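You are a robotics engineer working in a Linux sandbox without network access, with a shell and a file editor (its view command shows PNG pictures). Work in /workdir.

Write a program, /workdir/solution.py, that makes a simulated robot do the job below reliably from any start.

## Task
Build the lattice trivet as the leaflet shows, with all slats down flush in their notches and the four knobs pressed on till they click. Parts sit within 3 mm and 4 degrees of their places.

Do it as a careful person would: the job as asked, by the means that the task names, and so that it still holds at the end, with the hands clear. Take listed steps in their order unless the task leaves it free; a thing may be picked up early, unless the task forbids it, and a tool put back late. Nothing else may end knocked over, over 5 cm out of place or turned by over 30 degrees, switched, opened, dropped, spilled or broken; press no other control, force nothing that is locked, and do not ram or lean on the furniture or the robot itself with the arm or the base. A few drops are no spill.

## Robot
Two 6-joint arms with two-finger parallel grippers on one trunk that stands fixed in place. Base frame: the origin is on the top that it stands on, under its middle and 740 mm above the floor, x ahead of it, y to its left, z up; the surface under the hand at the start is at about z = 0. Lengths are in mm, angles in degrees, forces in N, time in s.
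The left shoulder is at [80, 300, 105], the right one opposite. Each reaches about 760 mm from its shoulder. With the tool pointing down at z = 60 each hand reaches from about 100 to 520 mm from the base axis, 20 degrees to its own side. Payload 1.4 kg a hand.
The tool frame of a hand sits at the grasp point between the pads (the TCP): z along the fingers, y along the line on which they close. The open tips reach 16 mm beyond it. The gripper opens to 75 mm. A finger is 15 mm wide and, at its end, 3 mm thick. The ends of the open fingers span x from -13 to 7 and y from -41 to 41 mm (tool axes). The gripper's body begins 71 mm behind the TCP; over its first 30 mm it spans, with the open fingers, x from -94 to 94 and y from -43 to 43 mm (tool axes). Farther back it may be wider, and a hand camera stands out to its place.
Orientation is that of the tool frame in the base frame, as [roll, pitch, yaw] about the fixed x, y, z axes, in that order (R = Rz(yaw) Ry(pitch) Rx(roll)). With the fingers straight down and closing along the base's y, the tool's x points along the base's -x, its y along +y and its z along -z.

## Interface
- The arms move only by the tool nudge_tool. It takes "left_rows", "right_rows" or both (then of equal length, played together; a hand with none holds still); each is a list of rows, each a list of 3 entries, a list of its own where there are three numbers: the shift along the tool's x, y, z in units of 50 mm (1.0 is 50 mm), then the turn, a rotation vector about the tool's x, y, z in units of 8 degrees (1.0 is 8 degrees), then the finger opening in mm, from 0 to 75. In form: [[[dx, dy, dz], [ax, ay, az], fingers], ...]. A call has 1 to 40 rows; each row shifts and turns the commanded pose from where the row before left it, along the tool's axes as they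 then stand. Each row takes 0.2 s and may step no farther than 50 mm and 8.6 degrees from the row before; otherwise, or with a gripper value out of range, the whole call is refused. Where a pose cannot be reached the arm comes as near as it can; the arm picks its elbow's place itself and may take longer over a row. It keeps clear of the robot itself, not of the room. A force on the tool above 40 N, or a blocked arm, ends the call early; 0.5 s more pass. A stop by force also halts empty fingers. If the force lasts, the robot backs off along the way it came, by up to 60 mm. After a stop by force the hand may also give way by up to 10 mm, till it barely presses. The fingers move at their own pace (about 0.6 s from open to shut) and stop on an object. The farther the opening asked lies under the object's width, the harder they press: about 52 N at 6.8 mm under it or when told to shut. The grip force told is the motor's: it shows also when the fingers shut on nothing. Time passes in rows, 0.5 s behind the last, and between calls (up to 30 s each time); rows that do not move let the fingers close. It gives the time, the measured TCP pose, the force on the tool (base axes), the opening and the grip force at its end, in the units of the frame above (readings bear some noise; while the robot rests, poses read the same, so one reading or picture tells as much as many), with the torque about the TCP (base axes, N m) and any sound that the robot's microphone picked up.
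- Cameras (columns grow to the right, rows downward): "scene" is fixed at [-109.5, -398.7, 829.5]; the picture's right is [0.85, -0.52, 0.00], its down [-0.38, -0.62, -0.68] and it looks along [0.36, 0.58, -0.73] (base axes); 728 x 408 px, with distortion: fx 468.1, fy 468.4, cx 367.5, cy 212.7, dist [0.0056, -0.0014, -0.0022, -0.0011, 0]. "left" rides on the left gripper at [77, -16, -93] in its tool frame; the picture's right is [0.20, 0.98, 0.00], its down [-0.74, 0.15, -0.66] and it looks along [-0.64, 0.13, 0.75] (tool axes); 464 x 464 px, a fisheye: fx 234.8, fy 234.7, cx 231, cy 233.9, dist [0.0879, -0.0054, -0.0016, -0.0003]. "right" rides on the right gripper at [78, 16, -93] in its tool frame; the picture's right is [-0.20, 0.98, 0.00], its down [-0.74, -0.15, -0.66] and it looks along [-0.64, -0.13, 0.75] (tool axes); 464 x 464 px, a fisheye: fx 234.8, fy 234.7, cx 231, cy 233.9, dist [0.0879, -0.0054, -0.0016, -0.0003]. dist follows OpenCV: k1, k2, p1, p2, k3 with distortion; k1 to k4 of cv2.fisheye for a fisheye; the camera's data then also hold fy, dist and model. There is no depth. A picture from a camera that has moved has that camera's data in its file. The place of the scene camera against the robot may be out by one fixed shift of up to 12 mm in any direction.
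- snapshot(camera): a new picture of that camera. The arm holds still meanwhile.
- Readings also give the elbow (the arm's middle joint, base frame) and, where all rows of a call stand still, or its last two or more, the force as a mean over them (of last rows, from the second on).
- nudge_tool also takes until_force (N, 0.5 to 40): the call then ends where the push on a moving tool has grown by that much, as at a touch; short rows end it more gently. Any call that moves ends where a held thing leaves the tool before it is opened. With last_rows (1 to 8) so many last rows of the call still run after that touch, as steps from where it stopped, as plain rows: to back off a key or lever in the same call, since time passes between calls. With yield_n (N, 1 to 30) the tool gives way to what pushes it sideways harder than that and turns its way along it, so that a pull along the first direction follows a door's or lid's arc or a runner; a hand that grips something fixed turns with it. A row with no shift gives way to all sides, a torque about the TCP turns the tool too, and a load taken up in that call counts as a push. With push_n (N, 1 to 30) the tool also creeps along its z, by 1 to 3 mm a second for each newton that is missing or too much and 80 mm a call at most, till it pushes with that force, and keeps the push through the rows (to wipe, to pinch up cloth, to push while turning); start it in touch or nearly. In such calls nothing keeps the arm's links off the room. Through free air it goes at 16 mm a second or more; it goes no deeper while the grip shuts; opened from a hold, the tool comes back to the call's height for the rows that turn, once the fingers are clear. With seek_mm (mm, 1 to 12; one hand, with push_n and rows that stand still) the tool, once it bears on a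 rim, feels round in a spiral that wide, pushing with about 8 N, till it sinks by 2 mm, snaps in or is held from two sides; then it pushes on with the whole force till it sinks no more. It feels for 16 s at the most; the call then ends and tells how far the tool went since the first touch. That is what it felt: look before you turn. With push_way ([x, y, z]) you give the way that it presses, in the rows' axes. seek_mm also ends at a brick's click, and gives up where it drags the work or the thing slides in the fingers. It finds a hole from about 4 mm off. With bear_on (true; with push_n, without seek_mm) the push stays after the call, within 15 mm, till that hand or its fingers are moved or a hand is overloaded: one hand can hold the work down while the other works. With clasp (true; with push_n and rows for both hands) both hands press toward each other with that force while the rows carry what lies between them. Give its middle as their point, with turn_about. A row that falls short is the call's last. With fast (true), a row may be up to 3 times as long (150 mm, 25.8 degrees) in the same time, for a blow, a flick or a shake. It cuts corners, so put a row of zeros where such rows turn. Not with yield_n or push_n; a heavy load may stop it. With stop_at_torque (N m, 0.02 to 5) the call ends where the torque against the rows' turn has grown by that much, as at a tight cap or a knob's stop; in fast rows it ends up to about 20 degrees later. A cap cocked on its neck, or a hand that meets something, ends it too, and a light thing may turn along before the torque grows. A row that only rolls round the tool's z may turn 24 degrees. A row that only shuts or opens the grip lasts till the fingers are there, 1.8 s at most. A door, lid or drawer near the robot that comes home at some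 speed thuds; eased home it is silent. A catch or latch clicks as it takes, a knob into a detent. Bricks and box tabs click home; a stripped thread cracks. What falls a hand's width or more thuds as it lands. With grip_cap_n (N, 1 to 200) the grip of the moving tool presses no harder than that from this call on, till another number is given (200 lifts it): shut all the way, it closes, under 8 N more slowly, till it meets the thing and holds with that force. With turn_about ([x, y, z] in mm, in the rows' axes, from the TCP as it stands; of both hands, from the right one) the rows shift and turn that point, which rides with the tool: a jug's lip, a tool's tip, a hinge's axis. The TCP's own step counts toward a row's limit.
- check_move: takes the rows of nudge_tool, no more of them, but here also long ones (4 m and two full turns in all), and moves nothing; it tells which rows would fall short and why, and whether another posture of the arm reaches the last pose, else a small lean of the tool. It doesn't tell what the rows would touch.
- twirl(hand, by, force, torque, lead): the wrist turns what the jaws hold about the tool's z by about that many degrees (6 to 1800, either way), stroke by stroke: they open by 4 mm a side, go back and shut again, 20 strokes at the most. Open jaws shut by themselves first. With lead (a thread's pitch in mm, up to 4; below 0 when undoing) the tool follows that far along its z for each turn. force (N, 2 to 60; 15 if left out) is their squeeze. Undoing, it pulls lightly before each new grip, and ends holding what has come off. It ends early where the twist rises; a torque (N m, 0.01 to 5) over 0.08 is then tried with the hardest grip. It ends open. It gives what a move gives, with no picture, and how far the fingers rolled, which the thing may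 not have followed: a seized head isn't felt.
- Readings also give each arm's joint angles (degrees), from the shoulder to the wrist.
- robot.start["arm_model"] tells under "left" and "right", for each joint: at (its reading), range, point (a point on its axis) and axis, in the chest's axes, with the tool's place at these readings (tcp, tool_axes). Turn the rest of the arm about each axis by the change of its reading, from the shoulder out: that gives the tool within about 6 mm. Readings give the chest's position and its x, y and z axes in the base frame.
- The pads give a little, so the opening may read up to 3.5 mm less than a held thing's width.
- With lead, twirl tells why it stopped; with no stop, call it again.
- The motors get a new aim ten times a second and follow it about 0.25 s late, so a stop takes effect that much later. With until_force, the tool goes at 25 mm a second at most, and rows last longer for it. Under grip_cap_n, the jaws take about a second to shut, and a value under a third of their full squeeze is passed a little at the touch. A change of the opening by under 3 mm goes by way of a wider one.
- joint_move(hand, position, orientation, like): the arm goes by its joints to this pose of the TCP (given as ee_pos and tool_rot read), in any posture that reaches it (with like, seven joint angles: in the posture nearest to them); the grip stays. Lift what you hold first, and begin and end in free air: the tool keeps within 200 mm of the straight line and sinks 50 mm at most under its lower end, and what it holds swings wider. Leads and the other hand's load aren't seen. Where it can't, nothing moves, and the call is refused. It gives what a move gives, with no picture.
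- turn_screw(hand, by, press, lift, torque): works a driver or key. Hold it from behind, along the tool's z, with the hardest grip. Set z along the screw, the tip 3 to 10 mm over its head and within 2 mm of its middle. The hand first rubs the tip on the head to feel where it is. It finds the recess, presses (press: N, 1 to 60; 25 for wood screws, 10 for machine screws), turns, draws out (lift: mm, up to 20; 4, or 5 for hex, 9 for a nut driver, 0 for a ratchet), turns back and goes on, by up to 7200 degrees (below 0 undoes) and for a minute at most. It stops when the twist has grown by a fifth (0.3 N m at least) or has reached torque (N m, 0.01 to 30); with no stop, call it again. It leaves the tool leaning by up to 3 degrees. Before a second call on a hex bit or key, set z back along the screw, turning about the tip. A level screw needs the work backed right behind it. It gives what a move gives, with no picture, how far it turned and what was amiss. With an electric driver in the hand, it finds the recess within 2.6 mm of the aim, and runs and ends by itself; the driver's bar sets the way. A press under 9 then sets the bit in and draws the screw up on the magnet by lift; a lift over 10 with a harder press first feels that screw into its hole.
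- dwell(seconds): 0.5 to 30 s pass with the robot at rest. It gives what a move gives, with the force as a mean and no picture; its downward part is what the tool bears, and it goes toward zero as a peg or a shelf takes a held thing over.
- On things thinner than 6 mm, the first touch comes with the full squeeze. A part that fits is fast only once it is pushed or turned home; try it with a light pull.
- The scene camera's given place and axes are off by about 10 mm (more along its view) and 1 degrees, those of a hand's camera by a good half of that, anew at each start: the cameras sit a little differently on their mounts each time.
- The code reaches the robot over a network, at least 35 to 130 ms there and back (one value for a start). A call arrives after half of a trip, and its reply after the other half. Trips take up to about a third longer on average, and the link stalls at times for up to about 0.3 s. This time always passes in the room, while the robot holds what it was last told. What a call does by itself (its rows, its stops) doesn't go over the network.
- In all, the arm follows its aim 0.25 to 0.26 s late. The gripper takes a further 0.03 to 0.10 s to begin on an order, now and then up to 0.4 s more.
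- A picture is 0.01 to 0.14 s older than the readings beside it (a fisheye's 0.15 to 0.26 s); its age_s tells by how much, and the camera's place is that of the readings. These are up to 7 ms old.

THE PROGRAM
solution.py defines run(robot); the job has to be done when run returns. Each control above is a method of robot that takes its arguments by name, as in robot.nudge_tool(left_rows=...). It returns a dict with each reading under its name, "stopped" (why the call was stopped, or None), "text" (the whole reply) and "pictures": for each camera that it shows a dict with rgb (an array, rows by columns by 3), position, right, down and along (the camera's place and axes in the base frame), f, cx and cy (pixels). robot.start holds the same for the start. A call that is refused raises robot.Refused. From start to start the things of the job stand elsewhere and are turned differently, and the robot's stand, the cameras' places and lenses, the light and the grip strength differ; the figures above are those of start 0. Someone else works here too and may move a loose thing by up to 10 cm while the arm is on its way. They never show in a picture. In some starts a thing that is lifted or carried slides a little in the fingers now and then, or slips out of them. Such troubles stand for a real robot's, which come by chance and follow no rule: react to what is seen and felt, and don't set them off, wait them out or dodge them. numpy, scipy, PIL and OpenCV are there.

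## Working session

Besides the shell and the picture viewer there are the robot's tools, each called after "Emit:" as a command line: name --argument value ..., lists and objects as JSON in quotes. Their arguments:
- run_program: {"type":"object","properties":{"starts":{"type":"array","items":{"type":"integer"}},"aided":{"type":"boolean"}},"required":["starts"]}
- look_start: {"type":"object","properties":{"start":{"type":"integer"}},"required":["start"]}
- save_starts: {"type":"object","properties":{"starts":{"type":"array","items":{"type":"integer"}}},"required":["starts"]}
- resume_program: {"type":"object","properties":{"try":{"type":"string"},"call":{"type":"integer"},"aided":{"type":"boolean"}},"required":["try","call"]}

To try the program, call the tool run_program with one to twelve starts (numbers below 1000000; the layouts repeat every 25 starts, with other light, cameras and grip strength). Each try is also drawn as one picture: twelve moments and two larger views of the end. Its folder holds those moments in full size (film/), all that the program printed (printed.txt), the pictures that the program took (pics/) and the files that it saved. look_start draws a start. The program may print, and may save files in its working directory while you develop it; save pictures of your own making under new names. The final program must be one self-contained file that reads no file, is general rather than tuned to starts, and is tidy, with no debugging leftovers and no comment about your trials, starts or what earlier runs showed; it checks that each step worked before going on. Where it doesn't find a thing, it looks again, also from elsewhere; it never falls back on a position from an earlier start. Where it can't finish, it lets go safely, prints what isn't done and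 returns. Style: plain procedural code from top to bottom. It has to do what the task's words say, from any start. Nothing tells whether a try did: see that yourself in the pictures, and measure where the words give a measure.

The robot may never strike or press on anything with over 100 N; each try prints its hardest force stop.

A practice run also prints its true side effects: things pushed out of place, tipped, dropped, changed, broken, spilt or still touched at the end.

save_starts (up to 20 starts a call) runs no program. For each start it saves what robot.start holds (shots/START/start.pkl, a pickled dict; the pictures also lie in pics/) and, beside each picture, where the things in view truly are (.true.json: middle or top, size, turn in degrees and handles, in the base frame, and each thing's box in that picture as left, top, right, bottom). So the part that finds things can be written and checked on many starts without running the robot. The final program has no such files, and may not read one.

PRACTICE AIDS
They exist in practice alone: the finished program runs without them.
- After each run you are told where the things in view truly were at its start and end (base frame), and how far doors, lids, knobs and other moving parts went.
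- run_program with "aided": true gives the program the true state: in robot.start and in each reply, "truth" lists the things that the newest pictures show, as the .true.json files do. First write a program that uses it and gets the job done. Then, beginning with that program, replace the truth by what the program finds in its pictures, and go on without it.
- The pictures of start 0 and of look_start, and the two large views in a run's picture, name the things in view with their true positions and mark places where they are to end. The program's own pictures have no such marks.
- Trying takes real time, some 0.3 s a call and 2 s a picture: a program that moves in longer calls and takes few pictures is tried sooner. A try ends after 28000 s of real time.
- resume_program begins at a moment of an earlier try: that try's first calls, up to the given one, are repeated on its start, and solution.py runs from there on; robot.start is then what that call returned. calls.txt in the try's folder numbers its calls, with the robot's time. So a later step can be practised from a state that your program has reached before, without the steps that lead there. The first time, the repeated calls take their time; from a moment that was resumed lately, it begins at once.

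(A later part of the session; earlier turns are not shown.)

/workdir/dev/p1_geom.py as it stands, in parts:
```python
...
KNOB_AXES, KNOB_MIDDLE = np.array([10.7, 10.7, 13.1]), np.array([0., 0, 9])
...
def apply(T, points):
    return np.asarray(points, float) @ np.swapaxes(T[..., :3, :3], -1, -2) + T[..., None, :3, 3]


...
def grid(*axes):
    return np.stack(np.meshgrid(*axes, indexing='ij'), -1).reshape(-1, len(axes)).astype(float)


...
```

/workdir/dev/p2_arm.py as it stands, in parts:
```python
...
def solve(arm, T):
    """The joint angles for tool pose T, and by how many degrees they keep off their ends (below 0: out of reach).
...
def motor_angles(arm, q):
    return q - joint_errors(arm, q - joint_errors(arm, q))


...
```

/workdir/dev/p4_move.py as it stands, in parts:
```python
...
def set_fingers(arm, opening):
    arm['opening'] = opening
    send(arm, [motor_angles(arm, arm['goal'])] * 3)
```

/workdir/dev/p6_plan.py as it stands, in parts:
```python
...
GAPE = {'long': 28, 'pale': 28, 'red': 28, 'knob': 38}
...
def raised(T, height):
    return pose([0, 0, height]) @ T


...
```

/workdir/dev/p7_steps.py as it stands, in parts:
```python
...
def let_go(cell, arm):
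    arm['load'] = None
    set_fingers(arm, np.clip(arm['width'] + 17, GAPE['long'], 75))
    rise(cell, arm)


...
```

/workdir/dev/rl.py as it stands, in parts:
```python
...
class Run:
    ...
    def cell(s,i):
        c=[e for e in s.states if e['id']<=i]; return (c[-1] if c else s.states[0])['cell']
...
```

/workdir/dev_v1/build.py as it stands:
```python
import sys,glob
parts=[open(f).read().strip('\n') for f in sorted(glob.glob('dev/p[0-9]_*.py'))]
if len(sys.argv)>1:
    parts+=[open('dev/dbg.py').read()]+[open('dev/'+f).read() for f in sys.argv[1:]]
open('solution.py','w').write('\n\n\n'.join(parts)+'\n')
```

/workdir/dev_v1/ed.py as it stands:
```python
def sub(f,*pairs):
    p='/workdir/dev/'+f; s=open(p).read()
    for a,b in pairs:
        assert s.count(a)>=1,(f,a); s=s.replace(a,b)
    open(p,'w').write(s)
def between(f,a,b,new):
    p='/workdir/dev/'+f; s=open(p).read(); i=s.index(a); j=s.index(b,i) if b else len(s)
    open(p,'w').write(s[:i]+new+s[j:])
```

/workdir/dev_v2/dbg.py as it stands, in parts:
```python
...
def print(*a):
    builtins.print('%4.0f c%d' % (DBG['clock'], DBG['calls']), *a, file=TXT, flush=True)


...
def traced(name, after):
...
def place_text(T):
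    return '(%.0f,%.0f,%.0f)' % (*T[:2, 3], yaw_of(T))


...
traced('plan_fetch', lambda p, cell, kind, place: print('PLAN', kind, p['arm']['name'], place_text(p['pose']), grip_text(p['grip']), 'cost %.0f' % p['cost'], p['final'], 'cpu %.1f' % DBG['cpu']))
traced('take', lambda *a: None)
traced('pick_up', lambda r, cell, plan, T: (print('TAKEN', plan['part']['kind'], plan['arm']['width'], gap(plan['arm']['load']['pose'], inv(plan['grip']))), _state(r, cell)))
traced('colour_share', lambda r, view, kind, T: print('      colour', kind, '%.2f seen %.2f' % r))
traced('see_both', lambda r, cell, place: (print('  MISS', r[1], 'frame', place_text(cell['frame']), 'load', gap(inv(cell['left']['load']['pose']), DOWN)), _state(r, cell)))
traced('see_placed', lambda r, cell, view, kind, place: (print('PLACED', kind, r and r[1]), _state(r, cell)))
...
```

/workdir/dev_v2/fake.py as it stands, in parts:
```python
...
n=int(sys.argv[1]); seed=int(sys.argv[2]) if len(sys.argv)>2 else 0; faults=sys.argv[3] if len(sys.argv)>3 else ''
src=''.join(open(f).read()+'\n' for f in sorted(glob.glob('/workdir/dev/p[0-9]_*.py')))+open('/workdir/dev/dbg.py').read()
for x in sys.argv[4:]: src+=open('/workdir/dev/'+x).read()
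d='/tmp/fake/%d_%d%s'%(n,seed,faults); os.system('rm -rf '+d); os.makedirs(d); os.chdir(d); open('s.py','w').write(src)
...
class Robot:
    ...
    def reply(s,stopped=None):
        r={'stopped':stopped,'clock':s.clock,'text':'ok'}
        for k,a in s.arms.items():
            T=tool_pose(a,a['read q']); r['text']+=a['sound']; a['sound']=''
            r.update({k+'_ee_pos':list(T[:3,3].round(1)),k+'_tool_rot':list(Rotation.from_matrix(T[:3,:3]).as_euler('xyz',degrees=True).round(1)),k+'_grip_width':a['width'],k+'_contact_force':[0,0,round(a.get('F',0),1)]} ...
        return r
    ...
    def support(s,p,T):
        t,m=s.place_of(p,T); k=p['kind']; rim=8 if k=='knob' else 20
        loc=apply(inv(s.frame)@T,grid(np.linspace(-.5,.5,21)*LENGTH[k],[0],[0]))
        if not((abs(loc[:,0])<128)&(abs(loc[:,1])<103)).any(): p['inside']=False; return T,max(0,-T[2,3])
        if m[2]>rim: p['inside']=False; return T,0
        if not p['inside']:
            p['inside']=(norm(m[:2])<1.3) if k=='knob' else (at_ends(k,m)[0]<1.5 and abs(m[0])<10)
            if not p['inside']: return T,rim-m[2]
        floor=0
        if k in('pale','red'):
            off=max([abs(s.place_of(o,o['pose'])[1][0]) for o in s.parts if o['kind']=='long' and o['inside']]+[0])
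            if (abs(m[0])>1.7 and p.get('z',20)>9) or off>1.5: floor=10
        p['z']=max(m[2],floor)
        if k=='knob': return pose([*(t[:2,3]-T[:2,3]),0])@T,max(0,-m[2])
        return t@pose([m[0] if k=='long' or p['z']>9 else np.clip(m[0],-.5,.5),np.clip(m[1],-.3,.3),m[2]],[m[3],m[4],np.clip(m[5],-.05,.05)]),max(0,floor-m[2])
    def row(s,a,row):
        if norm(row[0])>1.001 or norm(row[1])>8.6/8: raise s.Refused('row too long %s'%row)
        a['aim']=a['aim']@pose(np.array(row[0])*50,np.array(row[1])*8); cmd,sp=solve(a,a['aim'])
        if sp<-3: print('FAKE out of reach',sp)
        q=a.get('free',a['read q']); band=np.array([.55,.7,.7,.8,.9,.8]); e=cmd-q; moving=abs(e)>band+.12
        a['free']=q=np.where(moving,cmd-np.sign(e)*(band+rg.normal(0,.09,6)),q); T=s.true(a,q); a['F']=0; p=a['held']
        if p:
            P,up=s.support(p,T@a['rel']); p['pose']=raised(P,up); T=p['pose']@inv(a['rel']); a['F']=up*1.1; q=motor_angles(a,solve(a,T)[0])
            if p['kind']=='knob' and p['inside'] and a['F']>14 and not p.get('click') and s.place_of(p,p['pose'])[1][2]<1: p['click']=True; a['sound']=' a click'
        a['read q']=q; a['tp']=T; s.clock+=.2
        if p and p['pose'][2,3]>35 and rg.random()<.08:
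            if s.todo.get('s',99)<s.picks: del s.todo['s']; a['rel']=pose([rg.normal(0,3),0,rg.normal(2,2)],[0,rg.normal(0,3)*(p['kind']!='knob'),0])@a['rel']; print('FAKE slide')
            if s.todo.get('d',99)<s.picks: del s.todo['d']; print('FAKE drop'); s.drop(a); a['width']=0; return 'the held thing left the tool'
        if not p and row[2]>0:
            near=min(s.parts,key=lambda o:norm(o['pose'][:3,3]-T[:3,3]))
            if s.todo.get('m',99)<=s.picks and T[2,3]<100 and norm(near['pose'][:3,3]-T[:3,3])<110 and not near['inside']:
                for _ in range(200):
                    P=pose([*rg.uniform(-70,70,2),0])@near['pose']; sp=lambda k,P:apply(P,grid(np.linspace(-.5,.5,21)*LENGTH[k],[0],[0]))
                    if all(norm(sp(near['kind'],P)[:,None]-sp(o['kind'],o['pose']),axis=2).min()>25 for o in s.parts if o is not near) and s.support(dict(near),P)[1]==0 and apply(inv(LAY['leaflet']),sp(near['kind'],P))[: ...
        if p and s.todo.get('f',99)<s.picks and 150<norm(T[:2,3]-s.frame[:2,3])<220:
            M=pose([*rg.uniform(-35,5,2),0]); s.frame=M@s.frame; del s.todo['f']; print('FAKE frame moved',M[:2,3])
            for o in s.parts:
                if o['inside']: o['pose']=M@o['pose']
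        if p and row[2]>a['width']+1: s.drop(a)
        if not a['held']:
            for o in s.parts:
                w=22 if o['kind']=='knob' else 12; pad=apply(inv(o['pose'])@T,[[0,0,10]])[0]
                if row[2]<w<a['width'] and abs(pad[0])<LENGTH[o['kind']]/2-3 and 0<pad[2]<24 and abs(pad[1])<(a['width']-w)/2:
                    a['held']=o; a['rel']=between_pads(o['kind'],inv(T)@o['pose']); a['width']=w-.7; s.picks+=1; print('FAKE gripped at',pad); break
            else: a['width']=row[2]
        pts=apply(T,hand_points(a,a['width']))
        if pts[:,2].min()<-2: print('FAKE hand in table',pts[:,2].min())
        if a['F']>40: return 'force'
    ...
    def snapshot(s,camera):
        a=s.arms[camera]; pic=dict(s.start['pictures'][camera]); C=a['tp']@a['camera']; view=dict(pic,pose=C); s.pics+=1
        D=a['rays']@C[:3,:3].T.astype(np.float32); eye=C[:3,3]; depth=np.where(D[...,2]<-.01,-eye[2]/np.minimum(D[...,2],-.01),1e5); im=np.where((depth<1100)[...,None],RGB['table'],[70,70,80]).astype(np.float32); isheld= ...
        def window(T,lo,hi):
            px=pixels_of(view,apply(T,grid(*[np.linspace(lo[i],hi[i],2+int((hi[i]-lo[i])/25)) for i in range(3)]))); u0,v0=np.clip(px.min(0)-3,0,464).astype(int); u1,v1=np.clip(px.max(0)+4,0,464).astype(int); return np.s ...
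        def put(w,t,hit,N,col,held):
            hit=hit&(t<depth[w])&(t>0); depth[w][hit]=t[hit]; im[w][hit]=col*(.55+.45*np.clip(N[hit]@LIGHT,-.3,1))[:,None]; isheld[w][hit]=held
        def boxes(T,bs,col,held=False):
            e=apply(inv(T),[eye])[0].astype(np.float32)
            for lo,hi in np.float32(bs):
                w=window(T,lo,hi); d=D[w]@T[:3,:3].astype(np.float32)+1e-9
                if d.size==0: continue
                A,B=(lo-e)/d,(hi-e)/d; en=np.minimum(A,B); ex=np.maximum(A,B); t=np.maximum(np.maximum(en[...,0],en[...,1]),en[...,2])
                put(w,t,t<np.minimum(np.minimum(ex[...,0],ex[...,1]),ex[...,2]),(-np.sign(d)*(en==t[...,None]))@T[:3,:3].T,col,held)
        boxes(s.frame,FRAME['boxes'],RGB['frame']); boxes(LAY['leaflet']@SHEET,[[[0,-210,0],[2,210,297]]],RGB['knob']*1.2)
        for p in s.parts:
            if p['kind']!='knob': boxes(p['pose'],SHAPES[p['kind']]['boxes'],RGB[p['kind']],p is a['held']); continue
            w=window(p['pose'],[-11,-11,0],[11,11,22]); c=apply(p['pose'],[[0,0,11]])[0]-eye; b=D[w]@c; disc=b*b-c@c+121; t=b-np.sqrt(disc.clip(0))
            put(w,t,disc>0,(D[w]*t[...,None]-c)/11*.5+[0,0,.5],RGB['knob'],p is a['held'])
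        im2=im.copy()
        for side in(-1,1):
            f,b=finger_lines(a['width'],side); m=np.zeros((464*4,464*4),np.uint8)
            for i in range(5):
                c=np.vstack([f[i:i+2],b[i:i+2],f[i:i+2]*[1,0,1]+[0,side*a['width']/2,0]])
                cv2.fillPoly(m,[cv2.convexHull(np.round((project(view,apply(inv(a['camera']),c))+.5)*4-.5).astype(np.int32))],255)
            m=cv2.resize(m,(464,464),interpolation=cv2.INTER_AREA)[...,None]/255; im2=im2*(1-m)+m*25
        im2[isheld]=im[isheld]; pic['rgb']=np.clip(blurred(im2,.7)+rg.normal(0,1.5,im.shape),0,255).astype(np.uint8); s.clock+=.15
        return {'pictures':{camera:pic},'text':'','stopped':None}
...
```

```bash
cd /workdir; cat > /tmp/e3.py <<'E'
import sys; sys.path.insert(0,'/workdir/dev')
from ed import *
sub('fake.py',("r['text']+=a['sound']; a['sound']=''","r['text']+=a['sound']; r.update({'heard':'snap'} if a['sound'] else {}); a['sound']=''"),
("a['sound']=' a click'","a['sound']='\\nheard: snap'"),("a['F']>14 and","a['F']>9 and"),("(norm(m[:2])<1.3) if","(norm(m[:2])<2.2) if"),
("        a['read q']=q; a['tp']=T; s.clock+=.2\n","""        low=apply(T,grid([7,-3.9],[-a['width']/2,a['width']/2],[17.1]))[:,2].min()
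        if low<0: T=raised(T,-low); q=motor_angles(a,solve(a,raised(T,.12*low))[0]); a['F']=-low*1.1
        a['read q']=q; a['tp']=T; s.clock+=.2
"""),
("w=22 if o['kind']=='knob' else 12","w=21 if o['kind']=='knob' else 12"),
("c=apply(p['pose'],[[0,0,11]])[0]-eye; b=D[w]@c; disc=b*b-c@c+121; t=b-np.sqrt(disc.clip(0))\n            put(w,t,disc>0,(D[w]*t[...,None]-c)/11*.5+[0,0,.5]",
 "M=p['pose'][:3,:3]/KNOB_AXES; c=(apply(p['pose'],[KNOB_MIDDLE])[0]-eye)@M; d=D[w]@M; A=(d*d).sum(-1); b=d@c; disc=b*b-A*(c@c-1); t=(b-np.sqrt(disc.clip(0)))/A\n            put(w,t,disc>0,(d*t[...,None]-c)@p['pose'][:3,:3].T*.5+[0,0,.5]"))
sub('dbg.py',("traced('take', lambda *a: None)\n","traced('take', lambda *a: None)\ntraced('feel_table', lambda r, arm, T, grip: print('  TABLE %.1f' % r[2, 3], 'at', place_text(r)))\ntraced('press_knob', lambda r, cell, place, target: print('  PRESSED', cell['left']['clicked']))\n"))
E
python3 /tmp/e3.py; export OMP_NUM_THREADS=1 OPENBLAS_NUM_THREADS=1; (JOBS='JOBS[9:]' python3 dev/fake.py 0 > /tmp/o0 2>&1 & JOBS='JOBS[9:]' python3 dev/fake.py 23 > /tmp/o1 2>&1; wait); cat /tmp/o0 /tmp/o1; grep -v '   move\|      \|parts' /tmp/fake/23_0/log.txt | cut -c1-140 | head -70
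```

```text
layout 0  done 4/13 clock 222 pics 31 cpu 43 | 
layout 23  done 4/13 clock 248 pics 35 cpu 49 | 
  47 c31 KNOWN left [ 0.04  0.24 -0.69 -1.09  0.97 -3.6  -0.19 -0.02 -0.17] cam [-4.83  4.17  4.92 -0.02 -0.07 -0.05] frame (328,197,40) lea
  47 c31   TRUE errors [ 0.17  0.09 -0.02 -1.39  0.78 -3.83  0.18  0.18  0.25] camera err [ 0.24  1.   -0.36  0.22 -0.02  0.38] frame err [ 
  47 c31 PLAN knob left (498,270,-102) x4/l0 cost 4 True cpu 0.1
  52 c34 PLAN knob left (498,272,-102) x4/l0 cost 2 True cpu 0.1
  52 c34   TRUE measure [-0.37 -0.83  2.2   0.    0.    0.  ]
  57 c36   TABLE -2.1 at (497,272,-102)
  60 c38   TRUE measure [-0.1   0.13  0.1   0.    0.    0.  ]
  62 c40 FAKE gripped at [-0.77 -0.15 12.41]
  67 c41 TAKEN knob 20.3 [-0.99  0.    0.65 -0.03 -0.33  0.04]
  73 c45   TRUE load [-0.06 -0.02  0.13  0.    0.    0.  ]
  73 c45   MISS [ 0.56  0.94 22.61  0.33 -0.19 -0.06] frame (328,197,40) load [ 0.74 -0.08 21.95 -0.03  0.33  0.04]
  76 c47   TRUE load [-0.03 -0.02  0.13  0.    0.    0.  ]
  76 c47   MISS [ 0.81  0.14 12.69  0.   -0.14 -0.08] frame (328,197,40) load [ 0.72 -0.05 21.95 -0.03  0.33  0.04]
  79 c49   TRUE load [-0.04 -0.01  0.13  0.    0.    0.  ]
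  79 c49   MISS [-0.92 -0.37 12.88 -0.    0.16 -0.03] frame (328,197,40) load [ 0.72 -0.06 21.95 -0.03  0.33  0.04]
  82 c51   TRUE load [-0.05  0.    0.13  0.    0.    0.  ]
  82 c51   MISS [ 0.82 -1.21 13.77 -0.1  -0.16 -0.06] frame (328,197,40) load [ 0.71 -0.08 21.95 -0.03  0.33  0.04]
  85 c53   TRUE load [-0.04 -0.01  0.13  0.    0.    0.  ]
  85 c53   MISS [-0.77 -0.71 12.13 -0.17  0.13 -0.02] frame (328,197,40) load [ 0.71 -0.07 21.95 -0.03  0.33  0.04]
  88 c55   TRUE load [-0.09 -0.01  0.13  0.    0.    0.  ]
  88 c55   MISS [-0.08  0.07  0.23 -0.16  0.05 -0.02] frame (328,197,40) load [ 0.74 -0.11 21.95 -0.03  0.33  0.04]
  90 c56    KEYS {'heard': 'snap'}
  90 c56    TEXT ['heard: snap']
  90 c56   HEIGHT 0.3
  90 c56   HEIGHT 0.3
  90 c56   HEIGHT 0.3
  90 c56   PRESSED True
  90 c56   HEIGHT 0.1
  96 c59 BUILT knob
  96 c59 PLAN knob left (550,295,0) x3/l-15 cost 9 True cpu 0.0
  99 c62 PLAN knob left (550,292,0) x3/l-15 cost 9 True cpu 0.1
  99 c62   TRUE measure [-2.51  1.23  3.7  -0.   -0.   -0.  ]
 105 c64   TABLE -3.2 at (548,292,0)
 107 c66   TRUE measure [-0.39  0.12  0.45 -0.   -0.   -0.  ]
 110 c68 FAKE gripped at [-0.09 -0.66 12.7 ]
 115 c69 TAKEN knob 20.3 [ 0.18  0.07  0.21 -0.46  0.05  0.06]
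 119 c73   TRUE load [-0.5   0.23  0.51 -0.   -0.   -0.  ]
 119 c73   MISS [-0.33  1.35 38.85  0.3  -0.42  0.23] frame (327,198,40) load [ -1.45   0.05  21.53  -0.46 -15.05  -0.  ]
 122 c75   TRUE load [-0.57  0.26  0.51 -0.   -0.   -0.  ]
 122 c75   MISS [ 0.64 -0.03 13.04 -0.18 -0.06 -0.1 ] frame (327,198,40) load [ -1.38   0.06  21.53  -0.46 -15.05  -0.  ]
 125 c77   TRUE load [-0.45  0.22  0.52 -0.   -0.   -0.  ]
 125 c77   MISS [-0.49 -0.06  0.66 -0.15 -0.2  -0.1 ] frame (327,198,40) load [ -1.49   0.02  21.53  -0.46 -15.05  -0.  ]
 127 c78    TEXT ['heard: snap']
 127 c78   HEIGHT 0.5
 127 c78   HEIGHT 0.5
 127 c78   HEIGHT 0.5
 127 c78   PRESSED True
 127 c78   HEIGHT 0.5
 133 c81 BUILT knob
 133 c81 PLAN knob left (575,340,-114) x5/l15 cost 18 True cpu 0.0
 138 c84 PLAN knob left (575,342,-114) x5/l15 cost 15 True cpu 0.0
 138 c84   TRUE measure [-0.47 -0.46  3.76  0.    0.    0.  ]
 144 c86   TABLE -3.5 at (576,342,-114)
 146 c88   TRUE measure [-0.18  0.09  0.23  0.    0.    0.  ]
 149 c90 FAKE gripped at [-0.49 -1.99 12.22]
 153 c91 TAKEN knob 20.3 [-0.19 -0.02  0.67  0.22  0.01 -0.25]
 159 c95   TRUE load [-0.02 -0.04  0.31  0.    0.    0.  ]
 159 c95   MISS [-2.62 -3.04 36.08  0.25  0.25 -0.04] frame (329,196,40) load [ 4.44 -0.05 21.2   0.19 14.99 -0.28]
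 162 c97   TRUE load [-0.15 -0.04  0.31  0.    0.    0.  ]
 162 c97   MISS [-0.51 -0.03 13.27 -0.09 -0.04  0.18] frame (328,196,40) load [ 4.52 -0.14 21.2   0.19 14.99 -0.28]
 165 c99   TRUE load [-0.15 -0.04  0.31  0.    0.    0.  ]
 165 c99   MISS [-0.15  0.1   0.33  0.29 -0.04  0.21] frame (328,196,40) load [ 4.53 -0.15 21.2   0.19 14.99 -0.28]
 167 c100    TEXT ['heard: snap']
 167 c100   HEIGHT 0.4
 167 c100   HEIGHT 0.4
 167 c100   HEIGHT 0.4
 167 c100   PRESSED True
 167 c100   HEIGHT 0.5
 173 c103 BUILT knob
 173 c103 PLAN knob left (655,368,6) x1/l-40 cost 47 False cpu 0.2
```

```bash
cd /workdir; cat > /tmp/e4.py <<'E'
import sys; sys.path.insert(0,'/workdir/dev')
from ed import *
sub('p7_steps.py',("""    set_fingers(arm, np.clip(arm['width'] + 17, GAPE['long'], 75))
""","""    if arm['opening'] == 0:
        set_fingers(arm, np.clip(arm['width'] + 17, GAPE['long'], 75))
"""))
E
python3 /tmp/e4.py; cp dev/x_all.py dev/x_all_015.py; echo "DBG['limit'] = 1300" > dev/x_all.py; export OMP_NUM_THREADS=1 OPENBLAS_NUM_THREADS=1; (python3 dev/fake.py 4 1 ms > /tmp/o0 2>&1 & python3 dev/fake.py 9 1 df > /tmp/o1 2>&1; wait); cat /tmp/o0 /tmp/o1; python3 dev/build.py x_all.py
```

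```text
layout 4 ms done 13/13 clock 617 pics 105 cpu 127 |  218 c148 FAKE moved red; 447 c287 FAKE slide;
layout 9 df done 13/13 clock 648 pics 111 cpu 133 |  104 c63 FAKE drop; 107 c64 long part: the move was stopped: the held thing left the tool; 274 c164 FAKE frame moved [ -4.78 -13.98];
```

Emit:
run_program --starts '[4,6,9,11,12,14,16,17,18,19,22,24]' --aided true

```text
start 4: the program ran to its end; ended at 952 s after 480 calls; force stops 0; side effects: none; picture: runs/016_start4/film.png
truly, at the start (base frame, mm): trivet frame middle [375.0, 175.0, 18.0], turned -137.0 degrees; long slat middle [381.0, 410.0, 10.0], turned -149.0 degrees; long slat middle [517.0, 452.0, 10.0], turned -131.0 degrees; long slat middle [530.0, 410.0, 10.0], turned -134.0 degrees; long slat middle [601.0, 403.0, 10.0], turned -138.0 degrees; short slat middle [70.0, 54.0, 10.0], turned -51.0 degrees; short slat middle [262.0, 47.0, 10.0], turned -48.0 degrees; short slat middle [220.0, 17.0, 10.0], turned -39.0 degrees; short slat middle [209.0, -154.0, 10.0], turned -12.0 degrees; short slat middle [177.0, 3.0, 10.0], turned -45.0 degrees; corner knob middle [636.0, 367.0, 11.0], turned 22.0 degrees; corner knob middle [685.0, 253.0, 11.0], turned 48.0 degrees; corner knob middle [578.0, 308.0, 11.0], turned 41.0 degrees; corner knob middle [485.0, 299.0, 11.0], turned 26.0 degrees; art brush middle [258.0, -416.0, 125.0], turned -20.0 degrees; art brush middle [261.0, -429.0, 126.0], turned -17.0 degrees
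truly, at the end (base frame, mm): trivet frame middle [376.0, 174.0, 18.0], turned -137.0 degrees; long slat middle [412.0, 135.0, 18.0], turned -137.0 degrees; long slat middle [388.0, 161.0, 18.0], turned -137.0 degrees; long slat middle [364.0, 188.0, 18.0], turned -137.0 degrees; long slat middle [339.0, 214.0, 18.0], turned -137.0 degrees; short slat middle [432.0, 226.0, 18.0], turned -47.0 degrees; short slat middle [348.0, 148.0, 18.0], turned -47.0 degrees; short slat middle [376.0, 174.0, 18.0], turned -47.0 degrees; short slat middle [401.0, 204.0, 28.0], turned 133.0 degrees; short slat middle [320.0, 123.0, 18.0], turned -47.0 degrees; corner knob middle [354.0, 30.0, 39.0], turned -32.0 degrees; corner knob middle [231.0, 164.0, 39.0], turned 3.0 degrees; corner knob middle [522.0, 185.0, 39.0], turned 25.0 degrees; corner knob middle [398.0, 319.0, 39.0], turned 54.0 degrees; art brush middle [258.0, -416.0, 125.0], turned -20.0 degrees; art brush middle [261.0, -429.0, 126.0], turned -17.0 degrees

start 6: the program ran to its end; ended at 639 s after 333 calls; force stops 0; side effects: none; picture: runs/016_start6/film.png
truly, at the start (base frame, mm): trivet frame middle [289.0, 221.0, 18.0], turned -84.0 degrees; long slat middle [107.0, 492.0, 10.0], turned -74.0 degrees; long slat middle [214.0, 512.0, 10.0], turned -85.0 degrees; long slat middle [271.0, 521.0, 10.0], turned -94.0 degrees; long slat middle [327.0, 529.0, 10.0], turned -88.0 degrees; short slat middle [239.0, -77.0, 10.0], turned -3.0 degrees; short slat middle [286.0, 52.0, 10.0], turned -1.0 degrees; short slat middle [283.0, 11.0, 10.0], turned 3.0 degrees; short slat middle [300.0, -160.0, 10.0], turned -16.0 degrees; short slat middle [260.0, -36.0, 10.0], turned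 1.0 degrees; corner knob middle [442.0, 543.0, 11.0], turned 76.0 degrees; corner knob middle [429.0, 387.0, 11.0], turned 56.0 degrees; corner knob middle [402.0, 466.0, 11.0], turned 59.0 degrees; corner knob middle [433.0, 298.0, 11.0], turned 120.0 degrees; tall glass middle [618.0, -279.0, 75.0], turned -70.0 degrees; art brush middle [627.0, -261.0, 125.0], turned 25.0 degrees
truly, at the end (base frame, mm): trivet frame middle [289.0, 221.0, 18.0], turned -84.0 degrees; long slat middle [343.0, 227.0, 18.0], turned 96.0 degrees; long slat middle [307.0, 223.0, 18.0], turned 96.0 degrees; long slat middle [235.0, 216.0, 18.0], turned 96.0 degrees; long slat middle [271.0, 220.0, 18.0], turned 96.0 degrees; short slat middle [297.0, 146.0, 18.0], turned 6.0 degrees; short slat middle [285.0, 259.0, 18.0], turned 6.0 degrees; short slat middle [282.0, 297.0, 18.0], turned 6.0 degrees; short slat middle [293.0, 184.0, 18.0], turned 6.0 degrees; short slat middle [289.0, 222.0, 18.0], turned 6.0 degrees; corner knob middle [210.0, 99.0, 39.0], turned -15.0 degrees; corner knob middle [187.0, 326.0, 39.0], turned 97.0 degrees; corner knob middle [391.0, 117.0, 39.0], turned -7.0 degrees; corner knob middle [368.0, 344.0, 39.0], turned -144.0 degrees; leaflet middle [568.0, 250.0, 133.0], turned -90.0 degrees

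start 9: the program ran to its end; ended at 1209 s after 609 calls; force stops 0; side effects: none; picture: runs/016_start9/film.png
truly, at the start (base frame, mm): trivet frame middle [249.0, 136.0, 18.0], turned -85.0 degrees; long slat middle [171.0, 410.0, 10.0], turned -83.0 degrees; long slat middle [234.0, 461.0, 10.0], turned -88.0 degrees; long slat middle [277.0, 428.0, 10.0], turned -92.0 degrees; long slat middle [313.0, 412.0, 10.0], turned -90.0 degrees; short slat middle [292.0, -159.0, 10.0], turned -1.0 degrees; short slat middle [265.0, -35.0, 10.0], turned 9.0 degrees; short slat middle [259.0, -87.0, 10.0], turned 2.0 degrees; short slat middle [217.0, -231.0, 10.0], turned -22.0 degrees; short slat middle [273.0, -123.0, 10.0], turned 0.0 degrees; corner knob middle [378.0, 491.0, 11.0], turned 86.0 degrees; corner knob middle [477.0, 309.0, 11.0], turned 127.0 degrees; corner knob middle [376.0, 386.0, 11.0], turned 69.0 degrees; corner knob middle [354.0, 322.0, 11.0], turned 105.0 degrees; art brush middle [627.0, -361.0, 125.0], turned 25.0 degrees; tall glass middle [618.0, -379.0, 75.0], turned -70.0 degrees
truly, at the end (base frame, mm): trivet frame middle [303.0, 139.0, 18.0], turned -84.0 degrees; long slat middle [320.0, 141.0, 18.0], turned 96.0 degrees; long slat middle [285.0, 137.0, 18.0], turned 96.0 degrees; long slat middle [249.0, 133.0, 18.0], turned 96.0 degrees; long slat middle [356.0, 144.0, 18.0], turned 96.0 degrees; short slat middle [303.0, 139.0, 18.0], turned -174.0 degrees; short slat middle [299.0, 177.0, 18.0], turned 6.0 degrees; short slat middle [310.0, 63.0, 18.0], turned 6.0 degrees; short slat middle [306.0, 101.0, 18.0], turned 6.0 degrees; short slat middle [295.0, 214.0, 18.0], turned -174.0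 degrees; corner knob middle [201.0, 243.0, 39.0], turned 98.0 degrees; corner knob middle [382.0, 261.0, 39.0], turned 36.0 degrees; corner knob middle [224.0, 16.0, 39.0], turned -9.0 degrees; corner knob middle [405.0, 35.0, 39.0], turned 166.0 degrees

start 11: the program ran to its end; ended at 851 s after 426 calls; force stops 0; side effects: none; picture: runs/016_start11/film.png
truly, at the start (base frame, mm): trivet frame middle [249.0, 230.0, 18.0], turned -87.0 degrees; long slat middle [94.0, 516.0, 10.0], turned -103.0 degrees; long slat middle [183.0, 506.0, 10.0], turned -105.0 degrees; long slat middle [265.0, 525.0, 10.0], turned -95.0 degrees; long slat middle [317.0, 509.0, 10.0], turned -92.0 degrees; short slat middle [314.0, -60.0, 10.0], turned -4.0 degrees; short slat middle [266.0, 66.0, 10.0], turned 1.0 degrees; short slat middle [218.0, 22.0, 10.0], turned 6.0 degrees; short slat middle [185.0, -139.0, 10.0], turned 24.0 degrees; short slat middle [273.0, -23.0, 10.0], turned 0.0 degrees; corner knob middle [423.0, 571.0, 11.0], turned 60.0 degrees; corner knob middle [442.0, 497.0, 11.0], turned 95.0 degrees; corner knob middle [359.0, 450.0, 11.0], turned 64.0 degrees; corner knob middle [368.0, 405.0, 11.0], turned 88.0 degrees; tall glass middle [618.0, -279.0, 75.0], turned -70.0 degrees; art brush middle [627.0, -261.0, 125.0], turned 25.0 degrees
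truly, at the end (base frame, mm): trivet frame middle [249.0, 230.0, 18.0], turned -87.0 degrees; long slat middle [195.0, 227.0, 18.0], turned 93.0 degrees; long slat middle [303.0, 233.0, 18.0], turned 93.0 degrees; long slat middle [267.0, 231.0, 18.0], turned 93.0 degrees; long slat middle [231.0, 229.0, 18.0], turned 93.0 degrees; short slat middle [245.0, 306.0, 18.0], turned 3.0 degrees; short slat middle [251.0, 192.0, 18.0], turned 3.0 degrees; short slat middle [253.0, 154.0, 18.0], turned 3.0 degrees; short slat middle [247.0, 268.0, 18.0], turned 3.0 degrees; short slat middle [249.0, 230.0, 18.0], turned 3.0 degrees; corner knob middle [165.0, 111.0, 39.0], turned -31.0 degrees; corner knob middle [346.0, 121.0, 39.0], turned 44.0 degrees; corner knob middle [334.0, 349.0, 39.0], turned 50.0 degrees; corner knob middle [152.0, 338.0, 39.0], turned 134.0 degrees; leaflet middle [537.0, 217.0, 133.0], turned -97.0 degrees

start 12: the program ran to its end; ended at 971 s after 476 calls; force stops 0; side effects: none; picture: runs/016_start12/film.png
truly, at the start (base frame, mm): trivet frame middle [237.0, 242.0, 18.0], turned -93.0 degrees; long slat middle [145.0, 545.0, 10.0], turned -109.0 degrees; long slat middle [220.0, 534.0, 10.0], turned -92.0 degrees; long slat middle [281.0, 550.0, 10.0], turned -91.0 degrees; long slat middle [318.0, 515.0, 10.0], turned -87.0 degrees; short slat middle [266.0, -62.0, 10.0], turned 1.0 degrees; short slat middle [306.0, 62.0, 10.0], turned 2.0 degrees; short slat middle [298.0, 23.0, 10.0], turned -4.0 degrees; short slat middle [200.0, -137.0, 10.0], turned -28.0 degrees; short slat middle [238.0, -23.0, 10.0], turned -3.0 degrees; corner knob middle [441.0, 572.0, 11.0], turned 80.0 degrees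; corner knob middle [381.0, 522.0, 11.0], turned 95.0 degrees; corner knob middle [359.0, 468.0, 11.0], turned 80.0 degrees; corner knob middle [377.0, 382.0, 11.0], turned 101.0 degrees; tall glass middle [618.0, -279.0, 75.0], turned -70.0 degrees; art brush middle [627.0, -261.0, 125.0], turned 25.0 degrees
truly, at the end (base frame, mm): trivet frame middle [238.0, 243.0, 18.0], turned -92.0 degrees; long slat middle [184.0, 245.0, 18.0], turned 87.0 degrees; long slat middle [292.0, 240.0, 18.0], turned 87.0 degrees; long slat middle [256.0, 242.0, 18.0], turned 87.0 degrees; long slat middle [220.0, 244.0, 18.0], turned -93.0 degrees; short slat middle [241.0, 319.0, 18.0], turned -2.0 degrees; short slat middle [236.0, 205.0, 18.0], turned -2.0 degrees; short slat middle [234.0, 167.0, 18.0], turned -2.0 degrees; short slat middle [239.0, 281.0, 18.0], turned -3.0 degrees; short slat middle [237.0, 243.0, 18.0], turned -2.0 degrees; corner knob middle [142.0, 133.0, 39.0], turned -103.0 degrees; corner knob middle [324.0, 125.0, 39.0], turned -15.0 degrees; corner knob middle [152.0, 361.0, 39.0], turned 125.0 degrees; corner knob middle [333.0, 353.0, 39.0], turned 52.0 degrees; leaflet middle [533.0, 321.0, 133.0], turned -93.0 degrees

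start 14: the program ran to its end; ended at 913 s after 588 calls; force stops 0; side effects: none; picture: runs/016_start14/film.png
truly, at the start (base frame, mm): trivet frame middle [244.0, 172.0, 18.0], turned -88.0 degrees; long slat middle [153.0, 467.0, 10.0], turned -104.0 degrees; long slat middle [235.0, 473.0, 10.0], turned -91.0 degrees; long slat middle [269.0, 462.0, 10.0], turned -90.0 degrees; long slat middle [314.0, 451.0, 10.0], turned -95.0 degrees; short slat middle [343.0, -119.0, 10.0], turned -7.0 degrees; short slat middle [233.0, 19.0, 10.0], turned 1.0 degrees; short slat middle [267.0, -41.0, 10.0], turned 1.0 degrees; short slat middle [345.0, -203.0, 10.0], turned 16.0 degrees; short slat middle [263.0, -74.0, 10.0], turned 2.0 degrees; corner knob middle [486.0, 467.0, 11.0], turned 73.0 degrees; corner knob middle [364.0, 463.0, 11.0], turned 99.0 degrees; corner knob middle [359.0, 409.0, 11.0], turned 98.0 degrees; corner knob middle [363.0, 350.0, 11.0], turned 90.0 degrees; art brush middle [627.0, -311.0, 125.0], turned 25.0 degrees; tall glass middle [618.0, -329.0, 75.0], turned -70.0 degrees
truly, at the end (base frame, mm): trivet frame middle [244.0, 172.0, 18.0], turned -88.0 degrees; long slat middle [298.0, 173.0, 18.0], turned 92.0 degrees; long slat middle [191.0, 170.0, 18.0], turned 92.0 degrees; long slat middle [262.0, 172.0, 18.0], turned 92.0 degrees; long slat middle [226.0, 171.0, 18.0], turned 92.0 degrees; short slat middle [343.0, -119.0, 10.0], turned -7.0 degrees; short slat middle [233.0, 19.0, 10.0], turned 1.0 degrees; short slat middle [198.0, 437.0, 10.0], turned -36.0 degrees; short slat middle [345.0, -203.0, 10.0], turned 16.0 degrees; short slat middle [263.0, -74.0, 10.0], turned 2.0 degrees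; corner knob middle [486.0, 467.0, 11.0], turned 73.0 degrees; corner knob middle [364.0, 463.0, 11.0], turned 99.0 degrees; corner knob middle [416.0, 378.0, 11.0], turned 89.0 degrees; corner knob middle [363.0, 350.0, 11.0], turned 90.0 degrees; leaflet middle [530.0, 183.0, 133.0], turned -103.0 degrees; art brush middle [627.0, -311.0, 125.0], turned 25.0 degrees

start 16: the program ran to its end; ended at 866 s after 459 calls; force stops 0; side effects: none; picture: runs/016_start16/film.png
truly, at the start (base frame, mm): trivet frame middle [365.0, 179.0, 18.0], turned -133.0 degrees; long slat middle [490.0, 438.0, 10.0], turned -131.0 degrees; long slat middle [390.0, 461.0, 10.0], turned -137.0 degrees; long slat middle [543.0, 390.0, 10.0], turned -144.0 degrees; long slat middle [606.0, 357.0, 10.0], turned -134.0 degrees; short slat middle [217.0, -106.0, 10.0], turned -41.0 degrees; short slat middle [256.0, 46.0, 10.0], turned -44.0 degrees; short slat middle [229.0, 13.0, 10.0], turned -47.0 degrees; short slat middle [169.0, -157.0, 10.0], turned -57.0 degrees; short slat middle [175.0, 9.0, 10.0], turned -51.0 degrees; corner knob middle [684.0, 375.0, 11.0], turned 40.0 degrees; corner knob middle [638.0, 330.0, 11.0], turned 38.0 degrees; corner knob middle [581.0, 277.0, 11.0], turned 32.0 degrees; corner knob middle [557.0, 243.0, 11.0], turned 53.0 degrees; art brush middle [258.0, -416.0, 125.0], turned -20.0 degrees; art brush middle [261.0, -429.0, 126.0], turned -17.0 degrees
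truly, at the end (base frame, mm): trivet frame middle [366.0, 179.0, 18.0], turned -133.0 degrees; long slat middle [378.0, 167.0, 18.0], turned -133.0 degrees; long slat middle [405.0, 142.0, 18.0], turned -133.0 degrees; long slat middle [352.0, 192.0, 18.0], turned -133.0 degrees; long slat middle [326.0, 216.0, 18.0], turned -133.0 degrees; short slat middle [417.0, 235.0, 18.0], turned -43.0 degrees; short slat middle [339.0, 152.0, 18.0], turned -43.0 degrees; short slat middle [365.0, 179.0, 18.0], turned -43.0 degrees; short slat middle [391.0, 207.0, 18.0], turned -43.0 degrees; short slat middle [314.0, 124.0, 18.0], turned -43.0 degrees; corner knob middle [221.0, 158.0, 39.0], turned -15.0 degrees; corner knob middle [354.0, 34.0, 39.0], turned -42.0 degrees; corner knob middle [510.0, 200.0, 39.0], turned 30.0 degrees; corner knob middle [377.0, 325.0, 39.0], turned 113.0 degrees; art brush middle [258.0, -416.0, 125.0], turned -20.0 degrees; art brush middle [261.0, -429.0, 126.0], turned -17.0 degrees

start 17: the program ran to its end; ended at 824 s after 411 calls; force stops 0; side effects: none; picture: runs/016_start17/film.png
truly, at the start (base frame, mm): trivet frame middle [242.0, 228.0, 18.0], turned -90.0 degrees; long slat middle [116.0, 527.0, 10.0], turned -87.0 degrees; long slat middle [207.0, 530.0, 10.0], turned -89.0 degrees; long slat middle [255.0, 523.0, 10.0], turned -94.0 degrees; long slat middle [292.0, 512.0, 10.0], turned -90.0 degrees; short slat middle [345.0, -62.0, 10.0], turned -4.0 degrees; short slat middle [241.0, 72.0, 10.0], turned 3.0 degrees; short slat middle [183.0, 23.0, 10.0], turned -5.0 degrees; short slat middle [187.0, -140.0, 10.0], turned -18.0 degrees; short slat middle [273.0, -23.0, 10.0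], turned 0.0 degrees; corner knob middle [384.0, 594.0, 11.0], turned 66.0 degrees; corner knob middle [412.0, 534.0, 11.0], turned 81.0 degrees; corner knob middle [330.0, 470.0, 11.0], turned 85.0 degrees; corner knob middle [331.0, 392.0, 11.0], turned 93.0 degrees; tall glass middle [618.0, -279.0, 75.0], turned -70.0 degrees; art brush middle [627.0, -261.0, 125.0], turned 25.0 degrees
truly, at the end (base frame, mm): trivet frame middle [242.0, 228.0, 18.0], turned -90.0 degrees; long slat middle [188.0, 227.0, 18.0], turned 90.0 degrees; long slat middle [296.0, 228.0, 18.0], turned 90.0 degrees; long slat middle [224.0, 228.0, 18.0], turned 90.0 degrees; long slat middle [260.0, 228.0, 18.0], turned 90.0 degrees; short slat middle [242.0, 228.0, 18.0], turned 0.0 degrees; short slat middle [242.0, 266.0, 18.0], turned 0.0 degrees; short slat middle [242.0, 152.0, 18.0], turned 0.0 degrees; short slat middle [242.0, 190.0, 18.0], turned 0.0 degrees; short slat middle [242.0, 304.0, 18.0], turned 0.0 degrees; corner knob middle [151.0, 342.0, 39.0], turned -162.0 degrees; corner knob middle [333.0, 342.0, 39.0], turned 48.0 degrees; corner knob middle [334.0, 114.0, 39.0], turned 19.0 degrees; corner knob middle [152.0, 114.0, 39.0], turned -22.0 degrees; leaflet middle [508.0, 253.0, 133.0], turned -89.0 degrees

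start 18: the program ran to its end; ended at 837 s after 409 calls; force stops 0; side effects: none; picture: runs/016_start18/film.png
truly, at the start (base frame, mm): trivet frame middle [245.0, 128.0, 18.0], turned -86.0 degrees; long slat middle [162.0, 442.0, 10.0], turned -96.0 degrees; long slat middle [219.0, 427.0, 10.0], turned -93.0 degrees; long slat middle [266.0, 436.0, 10.0], turned -90.0 degrees; long slat middle [302.0, 439.0, 10.0], turned -90.0 degrees; short slat middle [304.0, -176.0, 10.0], turned 2.0 degrees; short slat middle [273.0, -38.0, 10.0], turned 5.0 degrees; short slat middle [290.0, -90.0, 10.0], turned -1.0 degrees; short slat middle [175.0, -225.0, 10.0], turned 0.0 degrees; short slat middle [308.0, -131.0, 10.0], turned -6.0 degrees; corner knob middle [382.0, 482.0, 11.0], turned 90.0 degrees; corner knob middle [406.0, 401.0, 11.0], turned 108.0 degrees; corner knob middle [352.0, 360.0, 11.0], turned 107.0 degrees; corner knob middle [401.0, 281.0, 11.0], turned 113.0 degrees; art brush middle [627.0, -361.0, 125.0], turned 25.0 degrees; tall glass middle [618.0, -379.0, 75.0], turned -70.0 degrees
truly, at the end (base frame, mm): trivet frame middle [247.0, 128.0, 18.0], turned -85.0 degrees; long slat middle [301.0, 132.0, 18.0], turned 95.0 degrees; long slat middle [265.0, 129.0, 18.0], turned 95.0 degrees; long slat middle [193.0, 124.0, 18.0], turned 95.0 degrees; long slat middle [229.0, 126.0, 18.0], turned 95.0 degrees; short slat middle [253.0, 52.0, 18.0], turned 5.0 degrees; short slat middle [244.0, 165.0, 18.0], turned 5.0 degrees; short slat middle [247.0, 128.0, 18.0], turned 5.0 degrees; short slat middle [250.0, 90.0, 18.0], turned -175.0 degrees; short slat middle [241.0, 203.0, 18.0], turned 5.0 degrees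; corner knob middle [329.0, 249.0, 39.0], turned 47.0 degrees; corner knob middle [147.0, 234.0, 39.0], turned 148.0 degrees; corner knob middle [165.0, 7.0, 39.0], turned 21.0 degrees; corner knob middle [347.0, 21.0, 39.0], turned 93.0 degrees

start 19: the program ran to its end; ended at 1039 s after 562 calls; force stops 0; side effects: none; picture: runs/016_start19/film.png
truly, at the start (base frame, mm): trivet frame middle [271.0, 173.0, 18.0], turned -95.0 degrees; long slat middle [132.0, 462.0, 10.0], turned -87.0 degrees; long slat middle [199.0, 466.0, 10.0], turned -86.0 degrees; long slat middle [271.0, 465.0, 10.0], turned -86.0 degrees; long slat middle [326.0, 498.0, 10.0], turned -90.0 degrees; short slat middle [336.0, -117.0, 10.0], turned -3.0 degrees; short slat middle [258.0, 1.0, 10.0], turned 2.0 degrees; short slat middle [279.0, -43.0, 10.0], turned -2.0 degrees; short slat middle [269.0, -180.0, 10.0], turned -18.0 degrees; short slat middle [314.0, -80.0, 10.0], turned 3.0 degrees; corner knob middle [400.0, 545.0, 11.0], turned 80.0 degrees; corner knob middle [414.0, 383.0, 11.0], turned 70.0 degrees; corner knob middle [374.0, 424.0, 11.0], turned 89.0 degrees; corner knob middle [439.0, 342.0, 11.0], turned 91.0 degrees; art brush middle [627.0, -311.0, 125.0], turned 25.0 degrees; tall glass middle [618.0, -329.0, 75.0], turned -70.0 degrees
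truly, at the end (base frame, mm): trivet frame middle [271.0, 174.0, 18.0], turned -95.0 degrees; long slat middle [217.0, 179.0, 18.0], turned 85.0 degrees; long slat middle [253.0, 176.0, 18.0], turned 85.0 degrees; long slat middle [325.0, 169.0, 18.0], turned -95.0 degrees; long slat middle [289.0, 173.0, 18.0], turned 85.0 degrees; short slat middle [271.0, 174.0, 18.0], turned -5.0 degrees; short slat middle [258.0, 1.0, 10.0], turned 2.0 degrees; short slat middle [264.0, 98.0, 18.0], turned -5.0 degrees; short slat middle [269.0, -180.0, 10.0], turned -18.0 degrees; short slat middle [278.0, 250.0, 28.0], turned -5.0 degrees; corner knob middle [400.0, 545.0, 11.0], turned 80.0 degrees; corner knob middle [414.0, 383.0, 11.0], turned 70.0 degrees; corner knob middle [374.0, 424.0, 11.0], turned 89.0 degrees; corner knob middle [439.0, 342.0, 11.0], turned 91.0 degrees

start 22: the program ran to its end; ended at 1167 s after 623 calls; force stops 0; side effects: none; picture: runs/016_start22/film.png
truly, at the start (base frame, mm): trivet frame middle [343.0, 202.0, 18.0], turned -131.0 degrees; long slat middle [380.0, 481.0, 10.0], turned -118.0 degrees; long slat middle [527.0, 424.0, 10.0], turned -137.0 degrees; long slat middle [485.0, 455.0, 10.0], turned -137.0 degrees; long slat middle [575.0, 408.0, 10.0], turned -129.0 degrees; short slat middle [147.0, -14.0, 10.0], turned -48.0 degrees; short slat middle [210.0, 93.0, 10.0], turned -48.0 degrees; short slat middle [234.0, 10.0, 10.0], turned -43.0 degrees; short slat middle [132.0, -89.0, 10.0], turned -63.0 degrees; short slat middle [185.0, 6.0, 10.0], turned -49.0 degrees; corner knob middle [713.0, 313.0, 11.0], turned 57.0 degrees; corner knob middle [504.0, 268.0, 11.0], turned 55.0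 degrees; corner knob middle [581.0, 308.0, 11.0], turned 8.0 degrees; corner knob middle [542.0, 239.0, 11.0], turned 31.0 degrees; art brush middle [258.0, -416.0, 125.0], turned -20.0 degrees; tall glass middle [240.0, -422.0, 75.0], turned -115.0 degrees
truly, at the end (base frame, mm): trivet frame middle [343.0, 203.0, 18.0], turned -130.0 degrees; long slat middle [385.0, 168.0, 18.0], turned -130.0 degrees; long slat middle [330.0, 214.0, 18.0], turned -130.0 degrees; long slat middle [357.0, 191.0, 18.0], turned -130.0 degrees; long slat middle [302.0, 238.0, 18.0], turned -130.0 degrees; short slat middle [294.0, 145.0, 18.0], turned -40.0 degrees; short slat middle [319.0, 174.0, 18.0], turned -40.0 degrees; short slat middle [392.0, 261.0, 18.0], turned -40.0 degrees; short slat middle [368.0, 232.0, 18.0], turned -40.0 degrees; short slat middle [343.0, 203.0, 18.0], turned -40.0 degrees; corner knob middle [339.0, 57.0, 39.0], turned 40.0 degrees; corner knob middle [348.0, 349.0, 39.0], turned -26.0 degrees; corner knob middle [487.0, 231.0, 39.0], turned -26.0 degrees; corner knob middle [200.0, 175.0, 39.0], turned -1.0 degrees; art brush middle [258.0, -416.0, 125.0], turned -20.0 degrees; art brush middle [261.0, -429.0, 126.0], turned -17.0 degrees

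start 24: the program ran to its end; ended at 1159 s after 623 calls; force stops 0; side effects: none; picture: runs/016_start24/film.png
truly, at the start (base frame, mm): trivet frame middle [372.0, 172.0, 18.0], turned -136.0 degrees; long slat middle [347.0, 410.0, 10.0], turned -121.0 degrees; long slat middle [525.0, 469.0, 10.0], turned -126.0 degrees; long slat middle [552.0, 400.0, 10.0], turned -129.0 degrees; long slat middle [609.0, 373.0, 10.0], turned -137.0 degrees; short slat middle [144.0, -40.0, 10.0], turned -45.0 degrees; short slat middle [262.0, 55.0, 10.0], turned -40.0 degrees; short slat middle [184.0, 62.0, 10.0], turned -48.0 degrees; short slat middle [117.0, -126.0, 10.0], turned -14.0 degrees; short slat middle [191.0, -36.0, 10.0], turned -47.0 degrees; corner knob middle [729.0, 310.0, 11.0], turned 6.0 degrees; corner knob middle [660.0, 270.0, 11.0], turned 28.0 degrees; corner knob middle [608.0, 316.0, 11.0], turned 39.0 degrees; corner knob middle [549.0, 254.0, 11.0], turned 29.0 degrees; art brush middle [258.0, -416.0, 125.0], turned -20.0 degrees; art brush middle [261.0, -429.0, 126.0], turned -17.0 degrees
truly, at the end (base frame, mm): trivet frame middle [374.0, 170.0, 18.0], turned -135.0 degrees; long slat middle [412.0, 131.0, 18.0], turned -135.0 degrees; long slat middle [386.0, 157.0, 18.0], turned -135.0 degrees; long slat middle [361.0, 182.0, 18.0], turned -135.0 degrees; long slat middle [336.0, 208.0, 18.0], turned -135.0 degrees; short slat middle [428.0, 223.0, 18.0], turned -45.0 degrees; short slat middle [346.0, 143.0, 18.0], turned -45.0 degrees; short slat middle [373.0, 170.0, 18.0], turned -45.0 degrees; short slat middle [401.0, 196.0, 18.0], turned -45.0 degrees; short slat middle [319.0, 116.0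, 18.0], turned -45.0 degrees; corner knob middle [229.0, 154.0, 39.0], turned 55.0 degrees; corner knob middle [357.0, 25.0, 39.0], turned -55.0 degrees; corner knob middle [519.0, 185.0, 39.0], turned 2.0 degrees; corner knob middle [391.0, 314.0, 39.0], turned 38.0 degrees; art brush middle [258.0, -416.0, 125.0], turned -20.0 degrees; art brush middle [261.0, -429.0, 126.0], turned -17.0 degrees
```

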